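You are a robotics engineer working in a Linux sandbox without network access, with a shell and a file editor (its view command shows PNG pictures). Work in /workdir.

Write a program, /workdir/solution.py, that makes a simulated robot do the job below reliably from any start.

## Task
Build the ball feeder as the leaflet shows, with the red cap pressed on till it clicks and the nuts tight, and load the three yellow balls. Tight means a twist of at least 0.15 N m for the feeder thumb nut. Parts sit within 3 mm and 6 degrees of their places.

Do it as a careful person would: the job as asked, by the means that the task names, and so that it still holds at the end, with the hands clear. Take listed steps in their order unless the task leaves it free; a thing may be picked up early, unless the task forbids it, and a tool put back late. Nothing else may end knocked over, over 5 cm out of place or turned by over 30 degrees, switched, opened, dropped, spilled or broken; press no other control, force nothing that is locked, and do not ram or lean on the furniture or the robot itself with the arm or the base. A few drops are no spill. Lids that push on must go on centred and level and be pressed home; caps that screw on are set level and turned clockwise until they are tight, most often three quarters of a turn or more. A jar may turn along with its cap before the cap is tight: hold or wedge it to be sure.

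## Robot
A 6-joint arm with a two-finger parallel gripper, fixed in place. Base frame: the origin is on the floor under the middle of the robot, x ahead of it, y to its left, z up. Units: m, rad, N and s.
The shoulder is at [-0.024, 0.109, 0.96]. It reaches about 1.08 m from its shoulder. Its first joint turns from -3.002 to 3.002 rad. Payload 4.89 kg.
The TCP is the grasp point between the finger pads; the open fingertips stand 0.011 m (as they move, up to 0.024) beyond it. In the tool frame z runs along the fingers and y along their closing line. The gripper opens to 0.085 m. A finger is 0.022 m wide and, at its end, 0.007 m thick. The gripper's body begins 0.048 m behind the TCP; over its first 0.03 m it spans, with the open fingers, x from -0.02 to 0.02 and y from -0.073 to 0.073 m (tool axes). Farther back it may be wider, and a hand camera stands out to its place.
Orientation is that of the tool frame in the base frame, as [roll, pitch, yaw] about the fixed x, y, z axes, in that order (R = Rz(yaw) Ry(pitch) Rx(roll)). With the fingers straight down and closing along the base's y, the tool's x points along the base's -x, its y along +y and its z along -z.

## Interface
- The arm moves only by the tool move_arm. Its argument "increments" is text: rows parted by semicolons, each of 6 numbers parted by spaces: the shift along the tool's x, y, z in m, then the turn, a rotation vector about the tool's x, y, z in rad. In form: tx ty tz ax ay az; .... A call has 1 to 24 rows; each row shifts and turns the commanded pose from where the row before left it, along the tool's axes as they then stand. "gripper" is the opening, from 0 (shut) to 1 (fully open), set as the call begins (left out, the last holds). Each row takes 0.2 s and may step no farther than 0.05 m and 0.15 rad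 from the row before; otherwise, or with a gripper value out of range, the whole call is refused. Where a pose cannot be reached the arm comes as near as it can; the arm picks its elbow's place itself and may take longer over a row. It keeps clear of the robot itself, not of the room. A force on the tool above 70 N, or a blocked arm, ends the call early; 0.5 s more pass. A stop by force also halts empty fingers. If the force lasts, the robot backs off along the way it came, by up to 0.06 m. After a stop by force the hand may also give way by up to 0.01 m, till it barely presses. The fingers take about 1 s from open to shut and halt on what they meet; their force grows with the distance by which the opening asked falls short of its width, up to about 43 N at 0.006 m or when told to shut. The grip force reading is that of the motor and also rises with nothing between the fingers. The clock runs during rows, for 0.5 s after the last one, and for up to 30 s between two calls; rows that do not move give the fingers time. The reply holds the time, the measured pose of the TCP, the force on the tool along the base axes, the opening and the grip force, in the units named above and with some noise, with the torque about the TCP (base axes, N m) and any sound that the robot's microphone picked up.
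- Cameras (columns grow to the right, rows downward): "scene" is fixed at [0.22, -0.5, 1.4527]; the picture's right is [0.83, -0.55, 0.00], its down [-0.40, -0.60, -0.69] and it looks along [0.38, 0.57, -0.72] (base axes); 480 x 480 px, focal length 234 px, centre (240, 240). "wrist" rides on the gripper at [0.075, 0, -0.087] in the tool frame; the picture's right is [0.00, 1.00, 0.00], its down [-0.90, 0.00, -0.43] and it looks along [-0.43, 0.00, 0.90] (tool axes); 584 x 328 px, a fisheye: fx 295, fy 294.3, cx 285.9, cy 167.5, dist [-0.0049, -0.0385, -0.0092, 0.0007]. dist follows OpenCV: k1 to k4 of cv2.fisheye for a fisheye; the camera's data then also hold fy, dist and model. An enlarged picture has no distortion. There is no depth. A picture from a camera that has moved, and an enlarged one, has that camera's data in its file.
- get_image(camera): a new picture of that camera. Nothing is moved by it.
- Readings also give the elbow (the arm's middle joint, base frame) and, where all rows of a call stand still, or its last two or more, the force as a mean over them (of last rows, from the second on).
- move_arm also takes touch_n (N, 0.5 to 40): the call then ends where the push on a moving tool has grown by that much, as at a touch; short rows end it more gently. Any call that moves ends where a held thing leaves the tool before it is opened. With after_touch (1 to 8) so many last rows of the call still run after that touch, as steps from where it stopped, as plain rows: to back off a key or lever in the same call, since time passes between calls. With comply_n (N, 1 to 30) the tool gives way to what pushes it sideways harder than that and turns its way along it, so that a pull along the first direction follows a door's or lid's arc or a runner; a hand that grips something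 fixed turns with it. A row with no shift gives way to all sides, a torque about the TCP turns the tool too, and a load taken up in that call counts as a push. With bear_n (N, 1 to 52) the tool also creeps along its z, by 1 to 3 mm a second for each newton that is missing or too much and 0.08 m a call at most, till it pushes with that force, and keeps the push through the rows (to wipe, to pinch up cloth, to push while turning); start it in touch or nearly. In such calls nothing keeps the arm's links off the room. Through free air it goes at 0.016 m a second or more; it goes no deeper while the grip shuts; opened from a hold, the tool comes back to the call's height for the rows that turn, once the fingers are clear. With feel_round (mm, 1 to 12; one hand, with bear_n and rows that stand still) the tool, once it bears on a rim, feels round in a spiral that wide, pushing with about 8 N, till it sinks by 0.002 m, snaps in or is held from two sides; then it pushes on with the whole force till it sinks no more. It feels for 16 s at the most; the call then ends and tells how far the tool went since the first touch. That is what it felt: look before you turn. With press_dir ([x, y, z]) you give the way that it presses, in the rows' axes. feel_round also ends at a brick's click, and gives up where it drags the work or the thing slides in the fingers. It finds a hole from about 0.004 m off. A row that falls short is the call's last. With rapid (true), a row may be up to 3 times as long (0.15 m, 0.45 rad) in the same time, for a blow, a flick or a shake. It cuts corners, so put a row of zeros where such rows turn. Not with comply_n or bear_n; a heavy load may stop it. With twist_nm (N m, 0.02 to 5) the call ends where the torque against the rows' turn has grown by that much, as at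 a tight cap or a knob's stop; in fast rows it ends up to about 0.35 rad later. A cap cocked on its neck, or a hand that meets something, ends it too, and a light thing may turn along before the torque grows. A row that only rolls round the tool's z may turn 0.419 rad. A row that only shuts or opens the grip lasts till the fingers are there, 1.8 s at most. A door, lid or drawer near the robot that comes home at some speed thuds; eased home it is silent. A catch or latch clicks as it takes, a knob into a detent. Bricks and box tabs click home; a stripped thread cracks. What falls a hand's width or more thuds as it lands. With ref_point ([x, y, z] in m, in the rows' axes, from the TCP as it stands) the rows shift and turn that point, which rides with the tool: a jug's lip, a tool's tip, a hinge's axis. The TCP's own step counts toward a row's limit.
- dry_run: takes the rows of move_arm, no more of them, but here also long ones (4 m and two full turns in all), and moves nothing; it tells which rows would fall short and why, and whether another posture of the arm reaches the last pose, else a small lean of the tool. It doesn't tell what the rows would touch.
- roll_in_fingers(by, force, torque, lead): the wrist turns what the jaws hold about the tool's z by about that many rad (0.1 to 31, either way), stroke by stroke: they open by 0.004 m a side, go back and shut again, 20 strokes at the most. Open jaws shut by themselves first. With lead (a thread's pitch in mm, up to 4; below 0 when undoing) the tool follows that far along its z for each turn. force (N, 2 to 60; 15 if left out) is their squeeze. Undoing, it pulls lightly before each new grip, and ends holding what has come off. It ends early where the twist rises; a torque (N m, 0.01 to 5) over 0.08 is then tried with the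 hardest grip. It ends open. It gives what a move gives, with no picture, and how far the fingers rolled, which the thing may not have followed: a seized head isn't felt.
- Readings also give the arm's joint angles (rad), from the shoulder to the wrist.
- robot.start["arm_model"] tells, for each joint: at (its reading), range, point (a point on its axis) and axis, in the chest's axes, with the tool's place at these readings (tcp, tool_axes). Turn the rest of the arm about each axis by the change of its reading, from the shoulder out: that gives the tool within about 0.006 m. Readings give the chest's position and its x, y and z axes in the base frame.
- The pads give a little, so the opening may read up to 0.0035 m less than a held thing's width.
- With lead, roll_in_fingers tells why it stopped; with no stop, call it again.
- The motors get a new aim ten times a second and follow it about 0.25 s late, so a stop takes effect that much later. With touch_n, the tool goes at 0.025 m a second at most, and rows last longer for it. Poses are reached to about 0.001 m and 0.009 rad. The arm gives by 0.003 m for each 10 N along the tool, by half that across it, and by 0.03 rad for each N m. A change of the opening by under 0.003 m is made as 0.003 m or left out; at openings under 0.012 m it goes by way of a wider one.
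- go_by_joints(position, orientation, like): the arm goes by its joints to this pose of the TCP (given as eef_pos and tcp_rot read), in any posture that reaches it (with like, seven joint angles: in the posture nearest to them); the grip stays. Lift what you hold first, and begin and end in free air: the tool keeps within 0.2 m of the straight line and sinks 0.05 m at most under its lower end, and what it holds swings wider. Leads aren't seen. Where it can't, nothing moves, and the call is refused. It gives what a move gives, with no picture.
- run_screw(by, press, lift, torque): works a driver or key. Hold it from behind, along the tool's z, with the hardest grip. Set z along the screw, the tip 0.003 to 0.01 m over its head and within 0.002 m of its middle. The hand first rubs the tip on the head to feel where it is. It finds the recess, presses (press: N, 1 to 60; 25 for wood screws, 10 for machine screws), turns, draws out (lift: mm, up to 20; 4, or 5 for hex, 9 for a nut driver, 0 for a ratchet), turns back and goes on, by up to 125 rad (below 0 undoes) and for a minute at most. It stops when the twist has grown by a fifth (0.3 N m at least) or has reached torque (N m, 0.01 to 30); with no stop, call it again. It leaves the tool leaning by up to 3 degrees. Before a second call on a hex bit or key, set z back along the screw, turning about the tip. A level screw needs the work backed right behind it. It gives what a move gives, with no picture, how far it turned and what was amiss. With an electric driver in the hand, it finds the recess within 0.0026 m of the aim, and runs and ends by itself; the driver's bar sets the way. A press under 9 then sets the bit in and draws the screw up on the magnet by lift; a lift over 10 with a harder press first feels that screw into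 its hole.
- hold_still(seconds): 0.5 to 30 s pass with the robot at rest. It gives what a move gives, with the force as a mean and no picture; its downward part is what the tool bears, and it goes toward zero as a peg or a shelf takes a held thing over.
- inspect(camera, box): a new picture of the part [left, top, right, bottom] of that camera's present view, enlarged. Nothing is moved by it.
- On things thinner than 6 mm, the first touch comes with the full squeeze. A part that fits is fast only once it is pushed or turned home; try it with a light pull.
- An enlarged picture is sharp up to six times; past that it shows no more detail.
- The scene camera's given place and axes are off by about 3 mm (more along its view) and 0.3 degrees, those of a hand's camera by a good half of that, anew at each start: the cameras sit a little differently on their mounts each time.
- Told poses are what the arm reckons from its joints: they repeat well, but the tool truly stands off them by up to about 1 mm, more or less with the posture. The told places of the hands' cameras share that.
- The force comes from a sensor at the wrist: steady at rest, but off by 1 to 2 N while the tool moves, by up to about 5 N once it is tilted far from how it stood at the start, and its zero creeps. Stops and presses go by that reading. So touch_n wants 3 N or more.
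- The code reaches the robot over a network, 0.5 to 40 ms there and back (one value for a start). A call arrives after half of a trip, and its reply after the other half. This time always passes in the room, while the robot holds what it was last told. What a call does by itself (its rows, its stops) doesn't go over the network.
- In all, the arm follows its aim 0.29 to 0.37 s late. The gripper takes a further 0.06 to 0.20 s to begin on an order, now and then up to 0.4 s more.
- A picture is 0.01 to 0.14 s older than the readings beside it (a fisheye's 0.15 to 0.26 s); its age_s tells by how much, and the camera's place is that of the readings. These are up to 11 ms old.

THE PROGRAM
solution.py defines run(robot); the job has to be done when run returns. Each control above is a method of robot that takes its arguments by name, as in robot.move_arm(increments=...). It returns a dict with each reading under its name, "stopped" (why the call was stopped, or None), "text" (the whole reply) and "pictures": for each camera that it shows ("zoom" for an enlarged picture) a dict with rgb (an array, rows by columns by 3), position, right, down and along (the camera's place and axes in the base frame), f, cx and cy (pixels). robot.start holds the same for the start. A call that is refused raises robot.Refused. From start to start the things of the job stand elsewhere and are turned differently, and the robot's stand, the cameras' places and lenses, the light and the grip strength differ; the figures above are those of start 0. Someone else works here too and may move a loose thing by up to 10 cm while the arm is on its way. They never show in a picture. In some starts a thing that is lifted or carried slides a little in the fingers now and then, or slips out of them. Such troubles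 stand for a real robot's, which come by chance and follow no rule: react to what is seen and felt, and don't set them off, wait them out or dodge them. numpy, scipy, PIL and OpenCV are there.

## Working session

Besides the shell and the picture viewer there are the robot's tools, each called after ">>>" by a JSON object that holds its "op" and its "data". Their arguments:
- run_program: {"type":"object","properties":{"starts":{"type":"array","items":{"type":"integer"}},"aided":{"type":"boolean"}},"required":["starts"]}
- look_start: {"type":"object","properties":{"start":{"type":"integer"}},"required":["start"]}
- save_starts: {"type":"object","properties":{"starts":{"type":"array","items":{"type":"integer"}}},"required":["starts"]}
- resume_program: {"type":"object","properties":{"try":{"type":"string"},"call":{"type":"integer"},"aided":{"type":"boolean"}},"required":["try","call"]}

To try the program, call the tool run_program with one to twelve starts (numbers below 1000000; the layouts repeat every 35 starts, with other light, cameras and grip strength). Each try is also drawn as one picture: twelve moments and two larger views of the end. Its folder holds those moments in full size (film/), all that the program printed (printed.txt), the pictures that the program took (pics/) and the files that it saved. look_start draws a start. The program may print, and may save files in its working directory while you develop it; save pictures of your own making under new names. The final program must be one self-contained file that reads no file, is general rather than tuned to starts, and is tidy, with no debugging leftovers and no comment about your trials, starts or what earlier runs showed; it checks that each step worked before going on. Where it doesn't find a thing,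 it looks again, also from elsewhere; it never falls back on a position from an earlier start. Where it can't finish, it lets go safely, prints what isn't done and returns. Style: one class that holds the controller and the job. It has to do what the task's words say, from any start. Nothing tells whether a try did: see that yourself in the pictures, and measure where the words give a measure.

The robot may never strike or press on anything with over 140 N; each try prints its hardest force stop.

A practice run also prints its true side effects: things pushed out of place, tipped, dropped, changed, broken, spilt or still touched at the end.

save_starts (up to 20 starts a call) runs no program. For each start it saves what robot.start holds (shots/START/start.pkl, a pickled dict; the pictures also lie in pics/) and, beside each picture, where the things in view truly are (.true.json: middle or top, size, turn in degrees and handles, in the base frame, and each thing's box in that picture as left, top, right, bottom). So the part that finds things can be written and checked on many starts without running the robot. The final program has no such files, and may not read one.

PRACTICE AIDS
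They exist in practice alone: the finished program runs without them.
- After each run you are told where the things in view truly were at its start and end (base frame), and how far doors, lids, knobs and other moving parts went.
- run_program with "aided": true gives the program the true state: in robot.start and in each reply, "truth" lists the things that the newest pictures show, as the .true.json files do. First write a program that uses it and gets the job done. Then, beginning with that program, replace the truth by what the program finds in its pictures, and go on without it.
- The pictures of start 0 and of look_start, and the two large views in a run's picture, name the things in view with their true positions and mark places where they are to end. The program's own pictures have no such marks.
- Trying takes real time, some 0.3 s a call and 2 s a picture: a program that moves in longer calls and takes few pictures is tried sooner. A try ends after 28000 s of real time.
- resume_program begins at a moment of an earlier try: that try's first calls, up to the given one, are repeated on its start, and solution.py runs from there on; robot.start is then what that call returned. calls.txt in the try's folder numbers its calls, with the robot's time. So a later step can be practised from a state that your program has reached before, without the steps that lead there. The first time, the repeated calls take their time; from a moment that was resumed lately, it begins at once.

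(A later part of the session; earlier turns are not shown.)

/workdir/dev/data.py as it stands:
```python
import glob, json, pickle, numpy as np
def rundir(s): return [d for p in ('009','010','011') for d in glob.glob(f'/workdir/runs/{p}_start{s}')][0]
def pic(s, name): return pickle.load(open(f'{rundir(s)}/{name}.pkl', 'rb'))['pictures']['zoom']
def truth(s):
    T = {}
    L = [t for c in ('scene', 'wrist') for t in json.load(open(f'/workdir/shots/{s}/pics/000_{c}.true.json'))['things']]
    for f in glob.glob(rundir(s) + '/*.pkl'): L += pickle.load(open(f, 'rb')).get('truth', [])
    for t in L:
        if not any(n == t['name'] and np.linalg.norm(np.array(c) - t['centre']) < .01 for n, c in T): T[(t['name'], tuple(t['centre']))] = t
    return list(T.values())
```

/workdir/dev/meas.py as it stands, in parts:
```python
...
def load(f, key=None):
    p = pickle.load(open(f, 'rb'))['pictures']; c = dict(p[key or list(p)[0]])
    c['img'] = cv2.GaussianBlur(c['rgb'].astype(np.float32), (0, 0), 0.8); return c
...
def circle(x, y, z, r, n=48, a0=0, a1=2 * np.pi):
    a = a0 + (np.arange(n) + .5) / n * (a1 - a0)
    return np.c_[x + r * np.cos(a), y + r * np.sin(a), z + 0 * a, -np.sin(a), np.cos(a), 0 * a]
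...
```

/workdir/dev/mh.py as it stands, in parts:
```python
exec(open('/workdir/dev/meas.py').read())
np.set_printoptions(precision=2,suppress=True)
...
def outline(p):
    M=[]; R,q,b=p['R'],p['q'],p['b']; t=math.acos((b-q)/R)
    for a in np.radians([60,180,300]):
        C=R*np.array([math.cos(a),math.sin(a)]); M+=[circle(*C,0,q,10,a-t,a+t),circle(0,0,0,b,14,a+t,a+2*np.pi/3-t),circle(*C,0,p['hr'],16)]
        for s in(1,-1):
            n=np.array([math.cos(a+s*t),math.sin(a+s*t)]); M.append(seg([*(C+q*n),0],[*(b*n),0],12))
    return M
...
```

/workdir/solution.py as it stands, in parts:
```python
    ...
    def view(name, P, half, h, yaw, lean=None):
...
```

View /tmp/a.png

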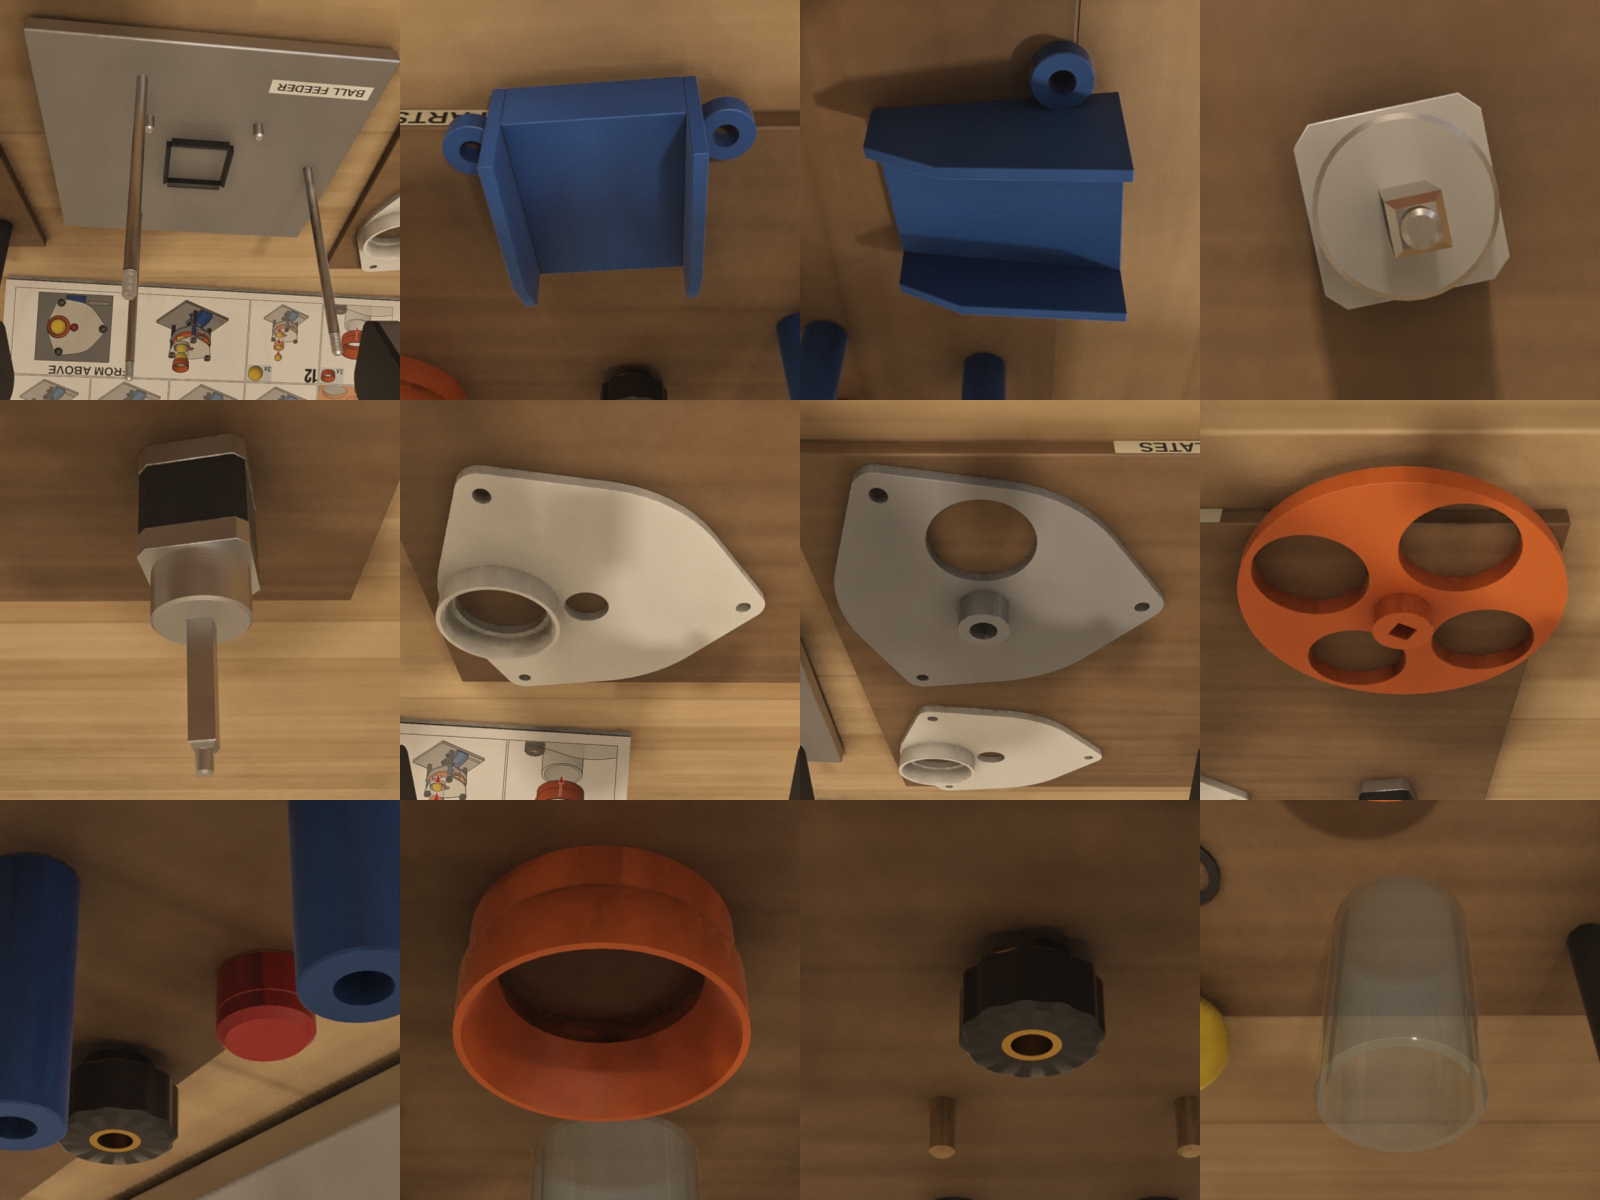

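```bash
mkdir -p /workdir/src && cd /workdir && cat > src/a_head.py <<'E'
"""Builds the ball feeder as its leaflet shows and loads it with the three yellow balls.

Every part has a solid model. Parts are spotted by colour and outline in the hand camera's
pictures and located by fitting the model's edges. Poses are 4 x 4 matrices in the base frame.
"""
import math
from types import SimpleNamespace as Record

import cv2
import numpy as np
from scipy.spatial.transform import Rotation

MM = 0.001
UP = np.array([0.0, 0.0, 1.0])
BENCH_HEIGHT = 0.74     # nominal; measured on the feeder's base
BOARD = 0.008           # thickness of the boards that hold the parts


def shift(x=0.0, y=0.0, z=0.0):
    pose = np.eye(4)
    pose[:3, 3] = x, y, z
    return pose


def turn(x=0.0, y=0.0, z=0.0):
    """The pose that turns by this rotation vector."""
    pose = np.eye(4)
    pose[:3, :3] = cv2.Rodrigues(np.array([x, y, z], float))[0]
    return pose


def turn_of(pose):
    return Rotation.from_matrix(pose[:3, :3]).as_rotvec()


def placed(pose, point):
    """The same orientation at another point."""
    pose = pose.copy()
    pose[:3, 3] = point
    return pose


def apply(pose, points):
    return points @ pose[:3, :3].T + pose[:3, 3]


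def unit(vectors):
    return vectors / np.maximum(np.linalg.norm(vectors, axis=-1, keepdims=True), 1e-12)


def ramp(values, low, high):
    return np.clip((values - low) / (high - low), 0, 1)


def tilt_of(pose):
    return math.acos(min(1.0, max(-1.0, pose[2, 2])))


inverse = np.linalg.inv
norm = np.linalg.norm


def prism(outline, *levels, role='solid', sideways=False):
    """A convex piece in mm: the hull of circles (x, y, r), widened at each level (z, by).

    Its role is 'solid', 'hole' or 'paint'. A sideways piece has its outline in y, z and runs along x.
    """
    return Record(outline=np.array(outline, float) * MM, levels=np.array(levels, float) * MM,
                  role=role, axes=[2, 0, 1] if sideways else [0, 1, 2])


def lathe(*levels, at=(0, 0), role='solid'):
    return prism([(*at, 0)], *levels, role=role)


def bore(radius, low, high, at=(0, 0)):
    return lathe((low, radius), (high, radius), at=at, role='hole')


def box(x, y):
    return [(x, y, 0), (-x, y, 0), (-x, -y, 0), (x, -y, 0)]


RODS = [(37.0, 64.09), (-74.0, 0.0), (37.0, -64.09)]
DECK = [prism([(0, 0, 68)] + [(*rod, 10) for rod in RODS], (0, 0), (5, 0))]
DECK_HOLES = [bore(3.4, 0, 5, rod) for rod in RODS]
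MOTOR_BODY = [(s * a, t * b, 0) for s in (1, -1) for t in (1, -1) for a, b in ((17.5, 13.9), (13.9, 17.5))]
CHUTE_WALL = [(31, 0, 0), (31, 32, 0), (-13, 25.5, 0), (-31, 15, 0), (-31, 0, 0)]
CHUTE_FLOOR = [(31, 0, 0), (31, 16, 0), (-31, 3, 0), (-31, 0, 0)]
LABEL = [(x, y, 0) for x in (-87.9, -31.95) for y in (-70.5, -61.4)]

# name: colour, number of turns about z that look alike (0: round), whether both ends are alike, pieces
SHAPES = {
    'base': ('grey', 1, False, [
        prism(box(94.05, 87.43), (0, 0.7), (12, 0)), prism(LABEL, (12, 0), role='paint'),
        prism(box(21.2, 21.2), (12, 0), (17, 0)), prism(box(18.2, 18.2), (12, 0), (17, 0), role='hole'),
        *[lathe((12, 3), (20.5, 3), (22, 1.9), at=(x, -36)) for x in (-32, 32)],
        *[lathe((12, 2.95), (136.5, 2.95), (138, 2), at=rod) for rod in RODS]]),
    'chute': ('blue', 1, False, [
        prism(CHUTE_FLOOR, (-21.7, 0), (21.7, 0), sideways=True),
        *[prism(CHUTE_WALL, (x, 0), (x + 3.05, 0), sideways=True) for x in (-24.75, 21.7)],
        *[lathe((0, 7.5), (6, 7.5), at=(x, 17)) for x in (-32, 32)],
        *[bore(3.4, 0, 6, (x, 17)) for x in (-32, 32)]]),
    'motor': ('neutral', 4, False, [
        prism(MOTOR_BODY, (0, 0), (8, 0), (32, 0), (40, 0)), lathe((40, 16), (56, 16), (57, 15)),
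        prism(box(2.8, 2.8), (57, 1.2), (98, 1.2), (100, 0)), lathe((100, 2.6), (106.5, 2.4))]),
    'long spacer': ('black', 0, True, [lathe((0, 7.5), (62, 7.5)), bore(3.4, 0, 62)]),
    'lower deck': ('grey', 1, False, [
        *DECK, *DECK_HOLES, bore(22.5, 0, 5, (0, -40)), lathe((5, 12), (19, 12)), bore(6.3, 0, 19)]),
    'pocket disc': ('orange', 4, False, [
        lathe((0, 65), (8, 65)), *[bore(22, 0, 8, at) for at in ((40, 0), (0, 40), (-40, 0), (0, -40))],
        lathe((8, 12), (18, 12)), prism(box(4.15, 4.15), (0, 0), (18, 0), role='hole')]),
    'cap': ('red', 0, False, [lathe((0, 8.5), (8.5, 8.5), (13, 7))]),
    'short spacer': ('blue', 0, True, [lathe((0, 7.5), (42, 7.5)), bore(3.4, 0, 42)]),
    'top deck': ('grey', 1, False, [
        *DECK, *DECK_HOLES, bore(10.4, 0, 5), lathe((5, 28), (17, 28), at=(40, 0)),
        lathe((5, 24.7), (17, 26), at=(40, 0), role='hole'), bore(21.4, 0, 5, (40, 0))]),
    'nut': ('black', 0, False, [
        lathe((0, 8), (4, 8)), lathe((4, 11.7), (16, 11.7)), bore(3.4, 0, 16),
        lathe((16, 4.9), role='paint'), lathe((0, 4.9), role='paint')]),
    'tube': ('clear', 0, True, [lathe((0, 24.2), (80, 24.2)), bore(21.2, 0, 80)]),
    'collar': ('orange', 0, False, [
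        lathe((0, 27.5), (10, 27.5), (26, 29.5)), bore(24.6, 0, 8),
        lathe((8, 21.4), (10, 21.4), (26, 27.9), role='hole')]),
    'ball': ('yellow', 0, True, [
        lathe(*[(20 - 20 * math.cos(a), 20 * math.sin(a)) for a in np.linspace(0, math.pi, 13)])]),
}

E
cat > src/c_vision.py <<'E'
    # ------------------------------------------------------------------ models of the parts

    @staticmethod
    def model(name, colour, folds, reversible, pieces):
        """Works out a part's voxels, surface points, edges and rounded sides."""
        angles = np.arange(128) * math.tau / 128
        normals = np.c_[np.cos(angles), np.sin(angles)]
        edges, sides, corners = [], [], []

        def line(path, spacing):
            steps = np.diff(path, axis=0)
            lengths = np.r_[0, np.cumsum(norm(steps, axis=1))]
            count = int(np.clip(lengths[-1] / spacing, 3, 90))
            at = (np.arange(count) + 0.5) / count * lengths[-1]
            points = np.stack([np.interp(at, lengths, column) for column in path.T], 1)
            return np.c_[points, unit(steps[np.searchsorted(lengths, at) - 1])]

        for piece in pieces:
            reach = normals @ piece.outline[:, :2].T + piece.outline[:, 2]
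            piece.reach = reach.max(1)
            outer = piece.outline[reach.argmax(1)]
            piece.rims = [np.c_[outer[:, :2] + normals * (outer[:, 2:] + by), np.full(128, z)][:, piece.axes]
                          for z, by in piece.levels]
            corners += piece.rims
        corners = np.vstack(corners)
        low, high = corners.min(0), corners.max(0)
        size = (high - low).max()
        spacing = math.sqrt(size / 0.03) * 1.5 * MM
        for piece in pieces if name != 'ball' else []:
            edges += [line(np.vstack([rim, rim[:1]]), spacing) for rim in piece.rims]
            for first, second in zip(piece.rims, piece.rims[1:]):
                if len(piece.outline) > 1 and not piece.outline[:, 2].any():
                    hull = (normals @ piece.outline[:, :2].T).argmax(0)
                    edges += [line(np.array([first[k], second[k]]), spacing) for k in hull
                              if norm(first[k] - second[k]) > 6 * MM]
                elif piece.role == 'solid' and norm(first[0] - second[0]) > 3 * MM:
                    sides.append((first, second, np.cross(np.roll(first, 1, 0) - np.roll(first, -1, 0), second - first)))

        pitch = max(0.5 * MM, size / 160)
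        origin = low - 2.5 * pitch
        ticks = [origin[k] + pitch * np.arange(int((high[k] - low[k]) / pitch) + 7) for k in range(3)]
        voxels = np.zeros([len(t) for t in ticks], bool)
        for piece in sorted(pieces, key=lambda piece: piece.role == 'hole'):
            if piece.role != 'paint':
                order = np.argsort(piece.axes)
                u, v, w = (ticks[k] for k in order)
                outside = (u[:, None, None] * normals[:, 0] + v[:, None] * normals[:, 1] - piece.reach).max(2)
                inside = outside[..., None] < np.interp(w, *piece.levels.T, left=-1, right=-1)
                voxels.transpose(order)[inside] = piece.role == 'solid'
        core = ndimage.binary_erosion(voxels)
        skin = origin + pitch * np.argwhere(voxels & ~core)

        def thinned(cell):
            return skin[np.unique((skin // cell).astype(int) @ [1, 1000, 1000000], return_index=True)[1]]

        return Record(name=name, colour=colour, folds=folds, reversible=reversible, height=high[2],
                      centre=np.array([0, 0, min(high[2], 0.08) / 2 if name != 'base' else 0.012]),
                      radius=norm(corners[:, :2], axis=1).max(), size=size, spacing=spacing,
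                      edges=np.vstack(edges) if edges else np.zeros((0, 6)), sides=sides,
                      core=core, origin=origin, pitch=pitch, skin=thinned(2 * MM), cloud=thinned(5 * MM))

    @staticmethod
    def contours(part, eye):
        """Points and directions of a part's edges and of its outline as seen from the eye, in its own frame."""
        found = [part.edges]
        if part.name == 'ball':
            sight = eye - part.centre
            shrink = (part.radius / norm(sight)) ** 2
            across = unit(np.cross(sight, [1.0, 0.3, 0.0]))
            angles = np.arange(64)[:, None] * math.tau / 64
            spokes = np.cos(angles) * across + np.sin(angles) * np.cross(unit(sight), across)
            found.append(np.c_[part.centre + shrink * sight + part.radius * math.sqrt(1 - shrink) * spokes,
                               np.cross(unit(sight), spokes)])
        for first, second, normals in part.sides:
            facing = ((eye - first) * normals).sum(1) > 0
            for k in np.flatnonzero(facing != np.roll(facing, 1)):
                span = second[k] - first[k]
                count = max(2, int(norm(span) / part.spacing))
                points = first[k] + (np.arange(count)[:, None] + 0.5) / count * span
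                found.append(np.c_[points, np.tile(unit(span), (count, 1))])
        return np.vstack(found)

    @staticmethod
    def hides(part, pose, points, eye):
        """Which of the points the part at this pose hides from the eye."""
        back = inverse(pose)
        points = apply(back, points)
        rays = unit(apply(back, eye) - points)
        ends = (part.origin + np.array([[0], [1]]) * part.pitch * (np.array(part.core.shape) - 1))[:, None]
        crossings = (ends - points) / np.where(abs(rays) < 1e-9, 1e-9, rays)
        enter = np.maximum(crossings.min(0).max(1), 1.5 * part.pitch)
        leave = crossings.max(0).min(1)
        hit = np.flatnonzero(leave > enter)
        steps = enter[hit, None] + (leave - enter)[hit, None] * np.linspace(0, 1, 70)[:-1] ** 1.5
        cells = np.rint((points[hit, None] + steps[..., None] * rays[hit, None] - part.origin) / part.pitch).astype(int)
        hidden = np.zeros(len(points), bool)
        hidden[hit] = part.core[cells[..., 0], cells[..., 1], cells[..., 2]].any(1)
        return hidden

    # ------------------------------------------------------------------ pictures

    def view_of(self, picture):
        """A pinhole picture with its camera, the hand's state and how well each pixel fits each colour."""
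        left, _, right = np.linalg.svd(np.stack([picture['right'], picture['down'], picture['along']], 1))
        camera = shift(*picture['position'])
        camera[:3, :3] = left @ right
        rgb = picture['rgb'].astype(np.float32)
        logs = np.log(cv2.GaussianBlur(rgb, (0, 0), 1.3) + 6)
        tones = np.dstack([logs[..., 0] - logs[..., 1], logs[..., 1] - logs[..., 2], logs.mean(2)])
        if self.wood is None:
            self.wood = self.wood_tone(tones[::4, ::4].reshape(-1, 3))
        red, yellow, light = np.moveaxis(tones - self.wood, 2, 0).astype(np.float32)
        blue = ramp(yellow, -0.38, -0.55)
        neutral = ramp(red + yellow, -0.12, -0.26) * (1 - blue)
        dark = ramp(light, -0.55, -0.8)
        warm = ramp(red, 0.15, 0.28)
        colours = {'blue': blue, 'neutral': neutral, 'grey': neutral * (1 - dark), 'black': neutral * dark,
                   'clear': ramp(red + yellow, -0.06, -0.18) * (1 - blue) * ramp(light, -1.1, -0.8),
                   'yellow': ramp(yellow, 0.25, 0.45) * (1 - warm), 'orange': warm * ramp(yellow, 0.0, 0.12),
                   'red': ramp(red, 0.3, 0.5) * ramp(yellow, 0.12, 0.0)}
        return Record(told=camera, f=picture['f'], middle=np.array([picture['cx'], picture['cy']]) - 0.5,
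                      image=cv2.GaussianBlur(16 * np.sqrt(rgb + 4), (0, 0), 0.8), colours=colours, light=light,
                      tool=self.tool.copy(), opening=self.opening, held=self.held_thing())

    @staticmethod
    def wood_tone(tones):
        """The tone of the bench: the commonest warm hue, as it looks where it is well lit."""
        warm = tones[tones[:, :2].sum(1) >= np.percentile(tones[:, :2].sum(1), 50)]
        hue = np.median(warm[:, :2], 0)
        for _ in range(4):
            wood = tones[norm(tones[:, :2] - hue, axis=1) < 0.1]
            hue = np.median(wood[:, :2], 0)
        return np.r_[hue, np.percentile(wood[:, 2], 85)]

    def camera(self, view):
        return view.told @ self.mount

    def project(self, view, points):
        local = apply(inverse(self.camera(view)), points)
        return local[..., :2] / np.maximum(local[..., 2:], 1e-3) * view.f + view.middle

    def on_plane(self, view, pixels, height):
        camera = self.camera(view)
        pixels = (np.asarray(pixels, float) - view.middle) / view.f
        rays = np.concatenate([pixels, np.ones_like(pixels[..., :1])], -1) @ camera[:3, :3].T
        return camera[:3, 3] + rays * (height - camera[2, 3]) / np.minimum(rays[..., 2:], -0.1)

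    def in_frame(self, view, points, margin=3):
        pixels = self.project(view, points)
        return ((pixels > margin) & (pixels < np.array(view.light.shape[::-1]) - margin)).all(-1)

    def visible(self, view, points, things):
        """Which points show in the picture and aren't behind these things, the held part or the fingers."""
        eye = self.camera(view)[:3, 3]
        seen = self.in_frame(view, points)
        for thing in things + [view.held] * (view.held is not None):
            if thing.part.colour != 'clear' or len(things) == 1 and thing is things[0]:
                seen[seen] = ~self.hides(thing.part, thing.pose, points[seen], eye)
        local, eye = (apply(inverse(view.tool), p) for p in (points, eye))
        for x in (-0.012, 0.0, 0.012):
            share = (x - local[:, :1]) / (eye[0] - local[:, :1])
            _, y, z = (local + share * (eye - local)).T
            seen &= ~((share[:, 0] > 0) & (abs(y) > view.opening / 2 - MM) & (abs(y) < view.opening / 2 + 0.03)
                      & (z < self.fingertip(view.opening) + MM))
        return seen

    @staticmethod
    def sample(image, pixels):
        pixels = pixels.astype(np.float32)
        return cv2.remap(image, pixels[..., 0], pixels[..., 1], cv2.INTER_LINEAR, borderMode=cv2.BORDER_REPLICATE)

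    # ------------------------------------------------------------------ fitting edges

    def match_edges(self, view, things, reach, behind=()):
        """The things' visible edge points, each with the picture's nearest strong edge across it."""
        eye = self.camera(view)[:3, 3]
        points, tangents = [], []
        for thing in things:
            contour = self.contours(thing.part, apply(inverse(thing.pose), eye))
            points.append(apply(thing.pose, contour[:, :3]))
            tangents.append(contour[:, 3:] @ thing.pose[:3, :3].T)
        points, tangents = np.vstack(points), np.vstack(tangents)
        seen = self.visible(view, points, list(things) + list(behind))
        if seen.sum() < 8:
            return None
        points, tangents = points[seen], tangents[seen]
        pixels = self.project(view, points)
        along = unit(self.project(view, points + 1e-4 * tangents) - pixels)
        across = along[:, ::-1] * [-1, 1]
        offsets = np.arange(-reach - 1.5, reach + 1.6, 0.5)
        probes = pixels[:, None] + offsets[:, None] * across[:, None]
        profile = sum(self.sample(view.image, probes + k * along[:, None]) for k in (-2, 0, 2)) / 3
        slope = norm(profile[:, 2:] - profile[:, :-2], axis=2)
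        before, here, after = slope[:, :-2], slope[:, 1:-1], slope[:, 2:]
        offsets = offsets[2:-2]
        merit = np.sqrt(here) * (here >= before) * (here >= after) * np.exp(-0.5 * (offsets / reach) ** 2)
        best = np.arange(len(points)), merit.argmax(1)
        bend = np.minimum(before[best] - 2 * here[best] + after[best], -1e-6)
        offset = offsets[best[1]] + 0.25 * np.clip((before[best] - after[best]) / bend, -2, 2)
        weight = ramp(here[best], 1.0, 4.0) * (merit[best] > 0)
        return Record(view=view, points=points, across=across, offset=offset, weight=weight,
                      found=pixels + offset[:, None] * across)

    def fit(self, things, views, slack, reaches=(12, 7, 4, 2.5, 2), axes=None, calibrate=False, behind=()):
        """Moves the things, as one body, onto their edges in the views; tells what share of the edges fit.

        The slack is how far they may be off, along and about the given axes. With calibrate, the camera's
        place on its mount is fitted as well.
        """
        anchor = placed(np.eye(4) if axes is None else axes, apply(things[0].pose, things[0].part.centre))
        stiffness = np.r_[slack, [0.004] * 3, [0.005] * 3] ** -2.0
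        total = np.zeros(12)
        free = slice(0, 12 if calibrate else 6)
        for reach in reaches:
            matches = [m for m in (self.match_edges(view, things, reach, behind) for view in views) if m]
            if not matches:
                return 0.0
            weights = np.concatenate([m.weight for m in matches])
            for _ in range(3):
                rows, errors = [], []
                for m in matches:
                    camera = self.camera(m.view)
                    local = apply(inverse(camera), m.points)
                    errors.append(((m.found - self.project(m.view, m.points)) * m.across).sum(1))
                    pull = np.c_[m.across, -(m.across * local[:, :2]).sum(1) / local[:, 2]] * m.view.f / local[:, 2:]
                    push = pull @ camera[:3, :3].T @ anchor[:3, :3]
                    rows.append(np.c_[push, np.cross(apply(inverse(anchor), m.points), push),
                                      -pull, -np.cross(local, pull)])
                rows, errors = np.vstack(rows)[:, free], np.concatenate(errors)
                trust = weights / (1 + (errors / (reach / 3)) ** 2) / max(1.5, reach / 2) ** 2
                step = np.zeros(12)
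                step[free] = np.linalg.solve(rows.T @ (rows * trust[:, None]) + np.diag(stiffness[free]),
                                             rows.T @ (trust * errors) - (stiffness * total)[free])
                total += step
                motion = anchor @ shift(*step[:3]) @ turn(*step[3:6]) @ inverse(anchor)
                anchor = placed(anchor, apply(motion, anchor[:3, 3]))
                self.mount = self.mount @ shift(*step[6:9]) @ turn(*step[9:])
                for thing in things:
                    thing.pose = motion @ thing.pose
                for m in matches:
                    m.points = apply(motion, m.points)
        return float(np.mean(weights * (abs(errors) < 1.3)))

    # ------------------------------------------------------------------ spotting parts

    def stances(self, part):
        """The ways in which a part may rest, as orientations with the height of its centre."""
        step = 0.35 if part.size < 0.11 else 0.14
        headings = np.arange(0, math.tau / part.folds - 0.01, step) if part.folds else [0.0]
        found = [(turn(z=a), part.centre[2]) for a in headings]
        if part.name != 'ball' and part.size < 0.11:
            span = math.pi if part.reversible else math.tau
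            found += [(turn(z=a) @ turn(y=math.pi / 2), part.radius) for a in np.arange(0, span - 0.01, math.pi / 12)]
        if not part.reversible and part.name not in ('base', 'motor'):
            found += [(turn(z=a) @ turn(y=math.pi), part.height - part.centre[2]) for a in headings]
        return found

    def silhouette(self, view, thing, scale):
        """The thing's shape in the picture at this scale, as a patch and the pixel of its corner."""
        pixels = np.rint((self.project(view, apply(thing.pose, thing.part.skin)) + 0.5) * scale - 0.5).astype(int)
        pixels = np.clip(pixels, -400, 900)
        corner = pixels.min(0) - 4
        patch = np.zeros(pixels.max(0)[::-1] - corner[::-1] + 5, np.uint8)
        patch[pixels[:, 1] - corner[1], pixels[:, 0] - corner[0]] = 1
        return cv2.morphologyEx(patch, cv2.MORPH_CLOSE, np.ones((3, 3), np.uint8)), corner

    def coarse_scale(self, view):
        """The scale at which a pixel of this view covers about 1.5 mm of the bench."""
        return min(1.0, (self.camera(view)[2, 3] - self.bench) / view.f / (1.5 * MM))

    def cover(self, view, things, scale, shape):
        """The mask of all that these things cover in the picture."""
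        mask = np.zeros(shape, np.uint8)
        for thing in things:
            if self.in_frame(view, apply(thing.pose, thing.part.cloud)).any():
                patch, corner = self.silhouette(view, thing, scale)
                mask |= cv2.warpAffine(patch, np.float32([[1, 0, corner[0]], [0, 1, corner[1]]]), shape[::-1])
        return mask

    def guesses(self, view, part, paint, scale):
        """Poses at which the part's silhouette matches a patch of its colour."""
        height = self.bench + BOARD * (part.name != 'base')
        _, _, blobs, middles = cv2.connectedComponentsWithStats(
            cv2.morphologyEx((paint > 0.5).astype(np.uint8), cv2.MORPH_CLOSE, np.ones((3, 3), np.uint8)))
        pad = int(part.size / (1.5 * MM))
        padded = cv2.copyMakeBorder(paint, pad, pad, pad, pad, cv2.BORDER_CONSTANT, value=0.3)
        found = []
        for (left, top, width, depth, area), middle in zip(blobs[1:], middles[1:]):
            if area < 0.5 * (part.radius / (1.5 * MM)) ** 2:
                continue
            window = padded[top:top + depth + 2 * pad, left:left + width + 2 * pad]
            for attitude, lift in self.stances(part):
                spot = self.on_plane(view, middle / scale, height + lift)
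                thing = Record(part=part, pose=placed(attitude, spot) @ shift(*-part.centre))
                patch, corner = self.silhouette(view, thing, scale)
                if patch.shape[0] >= window.shape[0] or patch.shape[1] >= window.shape[1]:
                    continue
                fringe = cv2.dilate(patch, np.ones((7, 7), np.uint8)) - cv2.dilate(patch, np.ones((3, 3), np.uint8))
                kernel = (patch / patch.sum() - 0.8 * fringe / fringe.sum()).astype(np.float32)
                merit = cv2.matchTemplate(window, kernel, cv2.TM_CCORR)
                peaks = (merit > 0.35) & (merit == cv2.dilate(merit, np.ones((9, 9), np.uint8)))
                for row, column in np.argwhere(peaks):
                    moved = np.array([column + left, row + top]) - pad - corner
                    point = self.on_plane(view, (middle + moved) / scale, height + lift)
                    found.append(Record(part=part, pose=placed(attitude, point) @ shift(*-part.centre),
                                        merit=merit[row, column]))
        chosen = []
        for thing in sorted(found, key=lambda thing: -thing.merit):
            near = [other for other in chosen if norm(self.middle(other) - self.middle(thing)) < 0.3 * part.size]
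            if len(near) < 3 and all(other.merit < thing.merit + 0.15 for other in near):
                chosen.append(thing)
        return chosen

    @staticmethod
    def middle(thing):
        return apply(thing.pose, thing.part.centre)

    def spot(self, view, names):
        """The parts of these names that the picture shows, the surest first."""
        scale = self.coarse_scale(view)
        paints = {colour: cv2.resize(paint, None, fx=scale, fy=scale, interpolation=cv2.INTER_AREA)
                  for colour, paint in view.colours.items()}
        shape = paints['red'].shape
        found = []
        for name in names:
            part = self.parts[name]
            for thing in self.guesses(view, part, paints[part.colour], scale):
                thing.fit = self.fit([thing], [view], [0.005, 0.005, 0.003, 0.06, 0.06, 0.15], (7, 4, 2.5, 2))
                thing.mask = self.cover(view, [thing], scale, shape) > 0
                if thing.mask.any():
                    thing.paint = paints[part.colour][thing.mask].mean()
                    thing.score = thing.fit + thing.merit
                    found.append(thing)
        return sorted(found, key=lambda thing: -thing.score)
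E
cat > /tmp/stub.py <<'E'
from scipy import ndimage
class FeederJob:
    def __init__(self):
        self.parts={n:self.model(n,*s) for n,s in SHAPES.items()}
        self.mount=np.eye(4); self.wood=None; self.bench=.74; self.tool=np.eye(4); self.opening=.085
    def held_thing(self): return None
    @staticmethod
    def fingertip(w): return 0.011+math.sqrt(.0575**2-(w/2-.0055)**2)-.044
E
cat > dev/tv.py <<'E'
import sys,time; sys.path.insert(0,'/workdir/dev')
from data import *
exec(open('/workdir/src/a_head.py').read()+open('/tmp/stub.py').read()+open('/workdir/src/c_vision.py').read())
np.set_printoptions(precision=4,suppress=True,linewidth=170)
t=time.time(); J=FeederJob(); print('models',time.time()-t, {n:(len(p.edges),len(p.skin),len(p.cloud)) for n,p in J.parts.items()})
def draw(J,v,rgb,things,label=True):
    im=rgb.copy()
    for t in things:
        m=J.match_edges(v,[t],2)
        if m is None: continue
        for (u,w),ok in zip(J.project(v,m.points),m.weight*(abs(m.offset)<1.3)): cv2.circle(im,(int(u*16),int(w*16)),10,(0,255,0) if ok>.5 else (255,0,255),-1,cv2.LINE_AA,4)
        if label:
            u,w=J.project(v,J.middle(t)); cv2.putText(im,'%s %.2f %.2f'%(t.part.name[:5],t.fit,t.merit),(int(u)-40,int(w)-14),0,.4,(255,255,255),1,cv2.LINE_AA)
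    return im
def V(s,n):
    d=pickle.load(open(f'{rundir(s)}/{n}.pkl','rb')); a=d['arm']; J.tool=shift(*a['eef_pos']); J.tool[:3,:3]=Rotation.from_euler('xyz',a['tcp_rot']).as_matrix()
    return J.view_of(d['pictures']['zoom']), d['pictures']['zoom']['rgb']
if __name__=='__main__':
  ims=[]
  for s in map(int,sys.argv[1:]):
    J.wood=None
    for n in ('wide','s0','s1'):
        v,rgb=V(s,n); t=time.time()
        F=J.spot(v,['base'] if n=='wide' else [k for k in J.parts if k!='base']); print(s,n,len(F),'%.1fs'%(time.time()-t))
        keep=[];taken=np.zeros_like(F[0].mask)
        for f in F:
            ov=(taken&f.mask).sum()/f.mask.sum()
            if ov<.4:
                keep.append(f); taken|=f.mask
                print('  %-13s fit %.2f merit %.2f paint %.2f ov %.2f'%(f.part.name,f.fit,f.merit,f.paint,ov),J.middle(f),'tilt %.0f'%math.degrees(tilt_of(f.pose)))
        ims.append(draw(J,v,rgb,keep))
  cv2.imwrite('/tmp/a.png',np.vstack([np.hstack(ims[i:i+3]) for i in range(0,len(ims),3)])[...,::-1])
E
python dev/tv.py 0 1
```

```text
models 1.0239224433898926 {'base': (445, 20080, 3252), 'chute': (578, 3356, 444), 'motor': (492, 2597, 428), 'long spacer': (60, 1024, 208), 'lower deck': (364, 8315, 730), 'pocket disc': (620, 5344, 800), 'cap': (132, 256, 44), 'short spacer': (76, 704, 144), 'top deck': (529, 8802, 812), 'nut': (262, 517, 104), 'tube': (232, 6424, 704), 'collar': (607, 2788, 396), 'ball': (0, 1624, 272)}
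0 wide 30 1.6s
  base          fit 0.90 merit 0.97 paint 0.98 ov 0.00 [0.6047 0.1541 0.757 ] tilt 0
  base          fit 0.47 merit 0.55 paint 0.88 ov 0.00 [0.8976 0.0145 0.7562] tilt 0
  base          fit 0.41 merit 0.57 paint 0.93 ov 0.00 [0.9289 0.2357 0.7512] tilt 3
  base          fit 0.31 merit 0.63 paint 0.48 ov 0.00 [0.6877 0.3561 0.7528] tilt 1
  base          fit 0.21 merit 0.36 paint 0.54 ov 0.18 [0.5374 0.3746 0.7541] tilt 3
0 s0 181 2.7s
  ball          fit 1.00 merit 0.97 paint 0.99 ov 0.00 [ 0.5105 -0.2404  0.7707] tilt 0
  ball          fit 1.00 merit 0.97 paint 0.98 ov 0.00 [ 0.5849 -0.2403  0.7704] tilt 0
  ball          fit 1.00 merit 0.96 paint 0.95 ov 0.00 [ 0.7196 -0.253   0.77  ] tilt 0
  short spacer  fit 1.00 merit 0.89 paint 0.87 ov 0.00 [ 0.5512 -0.0281  0.7697] tilt 0
  short spacer  fit 1.00 merit 0.88 paint 0.85 ov 0.00 [ 0.4978 -0.0113  0.7698] tilt 0
  cap           fit 0.91 merit 0.93 paint 0.91 ov 0.00 [0.5507 0.0163 0.755 ] tilt 179
  chute         fit 0.93 merit 0.86 paint 0.98 ov 0.00 [ 0.4911 -0.0937  0.7678] tilt 1
  long spacer   fit 0.99 merit 0.77 paint 0.77 ov 0.00 [0.6879 0.0018 0.7784] tilt 0
  tube          fit 0.91 merit 0.82 paint 0.80 ov 0.00 [ 0.6845 -0.1678  0.7892] tilt 0
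  long spacer   fit 0.98 merit 0.75 paint 0.73 ov 0.00 [ 0.6879 -0.0487  0.7784] tilt 0
  collar        fit 0.79 merit 0.90 paint 0.95 ov 0.00 [ 0.5941 -0.1721  0.7631] tilt 3
  long spacer   fit 0.93 merit 0.73 paint 0.73 ov 0.00 [ 0.688  -0.099   0.7785] tilt 0
  short spacer  fit 0.79 merit 0.76 paint 0.88 ov 0.00 [0.4737 0.0321 0.7688] tilt 5
  nut           fit 0.89 merit 0.59 paint 0.61 ov 0.00 [ 0.4891 -0.1868  0.7558] tilt 3
  nut           fit 0.86 merit 0.57 paint 0.79 ov 0.00 [ 0.84   -0.3867  0.759 ] tilt 90
  tube          fit 0.71 merit 0.60 paint 0.90 ov 0.00 [0.8106 0.0028 0.7729] tilt 86
  nut           fit 0.78 merit 0.54 paint 0.77 ov 0.00 [0.84   0.0908 0.7598] tilt 90
  nut           fit 0.56 merit 0.55 paint 0.55 ov 0.00 [ 0.582  -0.0835  0.7602] tilt 93
  nut           fit 0.50 merit 0.56 paint 0.55 ov 0.00 [0.5926 0.0119 0.7596] tilt 88
  motor         fit 0.50 merit 0.53 paint 0.95 ov 0.28 [0.8209 0.0871 0.7713] tilt 92
  tube          fit 0.49 merit 0.46 paint 0.88 ov 0.00 [0.6336 0.0718 0.7723] tilt 90
0 s1 190 4.4s
  lower deck    fit 0.94 merit 0.92 paint 0.99 ov 0.00 [0.5075 0.3568 0.7615] tilt 0
  top deck      fit 0.85 merit 0.96 paint 0.99 ov 0.00 [0.6869 0.3569 0.7506] tilt 179
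  pocket disc   fit 0.86 merit 0.90 paint 0.99 ov 0.00 [0.4697 0.55   0.7596] tilt 1
  motor         fit 0.75 merit 0.91 paint 0.92 ov 0.00 [0.6801 0.5403 0.7879] tilt 1
  nut           fit 0.78 merit 0.54 paint 0.74 ov 0.00 [0.8418 0.2163 0.7596] tilt 89
  nut           fit 0.60 merit 0.57 paint 0.77 ov 0.00 [0.8399 0.6902 0.759 ] tilt 90
  motor         fit 0.58 merit 0.37 paint 0.96 ov 0.23 [0.8343 0.2131 0.7714] tilt 90
  tube          fit 0.55 merit 0.40 paint 0.87 ov 0.00 [0.6444 0.2302 0.772 ] tilt 90
  motor         fit 0.46 merit 0.41 paint 0.83 ov 0.25 [0.8333 0.2811 0.7712] tilt 90
  motor         fit 0.31 merit 0.41 paint 0.64 ov 0.22 [0.5769 0.2485 0.7709] tilt 91
1 wide 29 1.6s
  base          fit 0.83 merit 0.88 paint 0.97 ov 0.00 [0.6693 0.1501 0.7528] tilt 0
  base          fit 0.43 merit 0.54 paint 0.84 ov 0.00 [0.9522 0.0565 0.7517] tilt 1
  base          fit 0.31 merit 0.60 paint 0.46 ov 0.00 [0.7515 0.3628 0.7519] tilt 2
  base          fit 0.43 merit 0.48 paint 0.90 ov 0.00 [0.9677 0.2885 0.7533] tilt 2
  base          fit 0.20 merit 0.53 paint 0.48 ov 0.01 [0.5396 0.3254 0.7511] tilt 3
1 s0 159 2.9s
  ball          fit 1.00 merit 0.97 paint 0.97 ov 0.00 [ 0.5612 -0.2402  0.7685] tilt 0
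  ball          fit 1.00 merit 0.96 paint 0.97 ov 0.00 [ 0.6354 -0.2401  0.7683] tilt 0
  ball          fit 1.00 merit 0.96 paint 0.97 ov 0.00 [ 0.7095 -0.24    0.7685] tilt 0
  short spacer  fit 0.99 merit 0.87 paint 0.86 ov 0.00 [ 0.63   -0.0668  0.769 ] tilt 0
  short spacer  fit 0.99 merit 0.78 paint 0.78 ov 0.00 [ 0.53   -0.0528  0.7685] tilt 1
  collar        fit 0.80 merit 0.95 paint 0.96 ov 0.00 [ 0.6443 -0.1721  0.7623] tilt 3
  short spacer  fit 0.94 merit 0.79 paint 0.83 ov 0.00 [ 0.799  -0.1932  0.7544] tilt 91
  long spacer   fit 0.98 merit 0.69 paint 0.67 ov 0.00 [0.7372 0.0004 0.7786] tilt 0
  long spacer   fit 0.92 merit 0.70 paint 0.69 ov 0.00 [ 0.7371 -0.0494  0.7786] tilt 0
  long spacer   fit 0.92 merit 0.69 paint 0.69 ov 0.00 [ 0.7378 -0.0999  0.7777] tilt 1
  cap           fit 0.62 merit 0.96 paint 0.83 ov 0.00 [0.6986 0.0215 0.757 ] tilt 91
  chute         fit 0.70 merit 0.84 paint 0.98 ov 0.00 [ 0.5372 -0.1705  0.7635] tilt 2
  tube          fit 0.64 merit 0.83 paint 0.87 ov 0.01 [ 0.8236 -0.1634  0.7688] tilt 92
  nut           fit 0.87 merit 0.55 paint 0.59 ov 0.00 [ 0.5759 -0.0996  0.7555] tilt 3
  tube          fit 0.87 merit 0.52 paint 0.96 ov 0.00 [0.8887 0.0152 0.7737] tilt 82
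  nut           fit 0.78 merit 0.50 paint 0.75 ov 0.00 [0.9026 0.0796 0.7598] tilt 90
  nut           fit 0.57 merit 0.57 paint 0.57 ov 0.00 [0.5819 0.0076 0.7602] tilt 90
  nut           fit 0.53 merit 0.56 paint 0.54 ov 0.00 [0.5272 0.0262 0.7604] tilt 88
  nut           fit 0.57 merit 0.48 paint 0.74 ov 0.00 [ 0.9019 -0.3797  0.7588] tilt 90
  motor         fit 0.50 merit 0.47 paint 0.88 ov 0.39 [0.8813 0.087  0.7709] tilt 91
  motor         fit 0.40 merit 0.55 paint 0.73 ov 0.00 [0.7271 0.0644 0.77  ] tilt 88
  motor         fit 0.40 merit 0.38 paint 0.78 ov 0.05 [0.642 0.061 0.77 ] tilt 91
1 s1 199 4.7s
  lower deck    fit 0.92 merit 0.91 paint 0.99 ov 0.00 [0.5296 0.335  0.7574] tilt 0
  top deck      fit 0.84 merit 0.95 paint 0.99 ov 0.00 [0.7488 0.3529 0.7476] tilt 179
  pocket disc   fit 0.88 merit 0.88 paint 0.99 ov 0.00 [0.5713 0.5364 0.7567] tilt 0
  motor         fit 0.82 merit 0.86 paint 0.87 ov 0.00 [0.7061 0.4736 0.7882] tilt 1
  tube          fit 0.84 merit 0.55 paint 1.00 ov 0.00 [0.8854 0.3582 0.775 ] tilt 94
  nut           fit 0.78 merit 0.52 paint 0.75 ov 0.00 [0.903  0.68   0.7594] tilt 90
  tube          fit 0.71 merit 0.46 paint 0.94 ov 0.00 [0.8882 0.2373 0.773 ] tilt 93
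  tube          fit 0.54 merit 0.45 paint 0.97 ov 0.00 [0.7044 0.2273 0.7723] tilt 90
  motor         fit 0.36 merit 0.39 paint 0.67 ov 0.34 [0.6544 0.2453 0.7705] tilt 91
```

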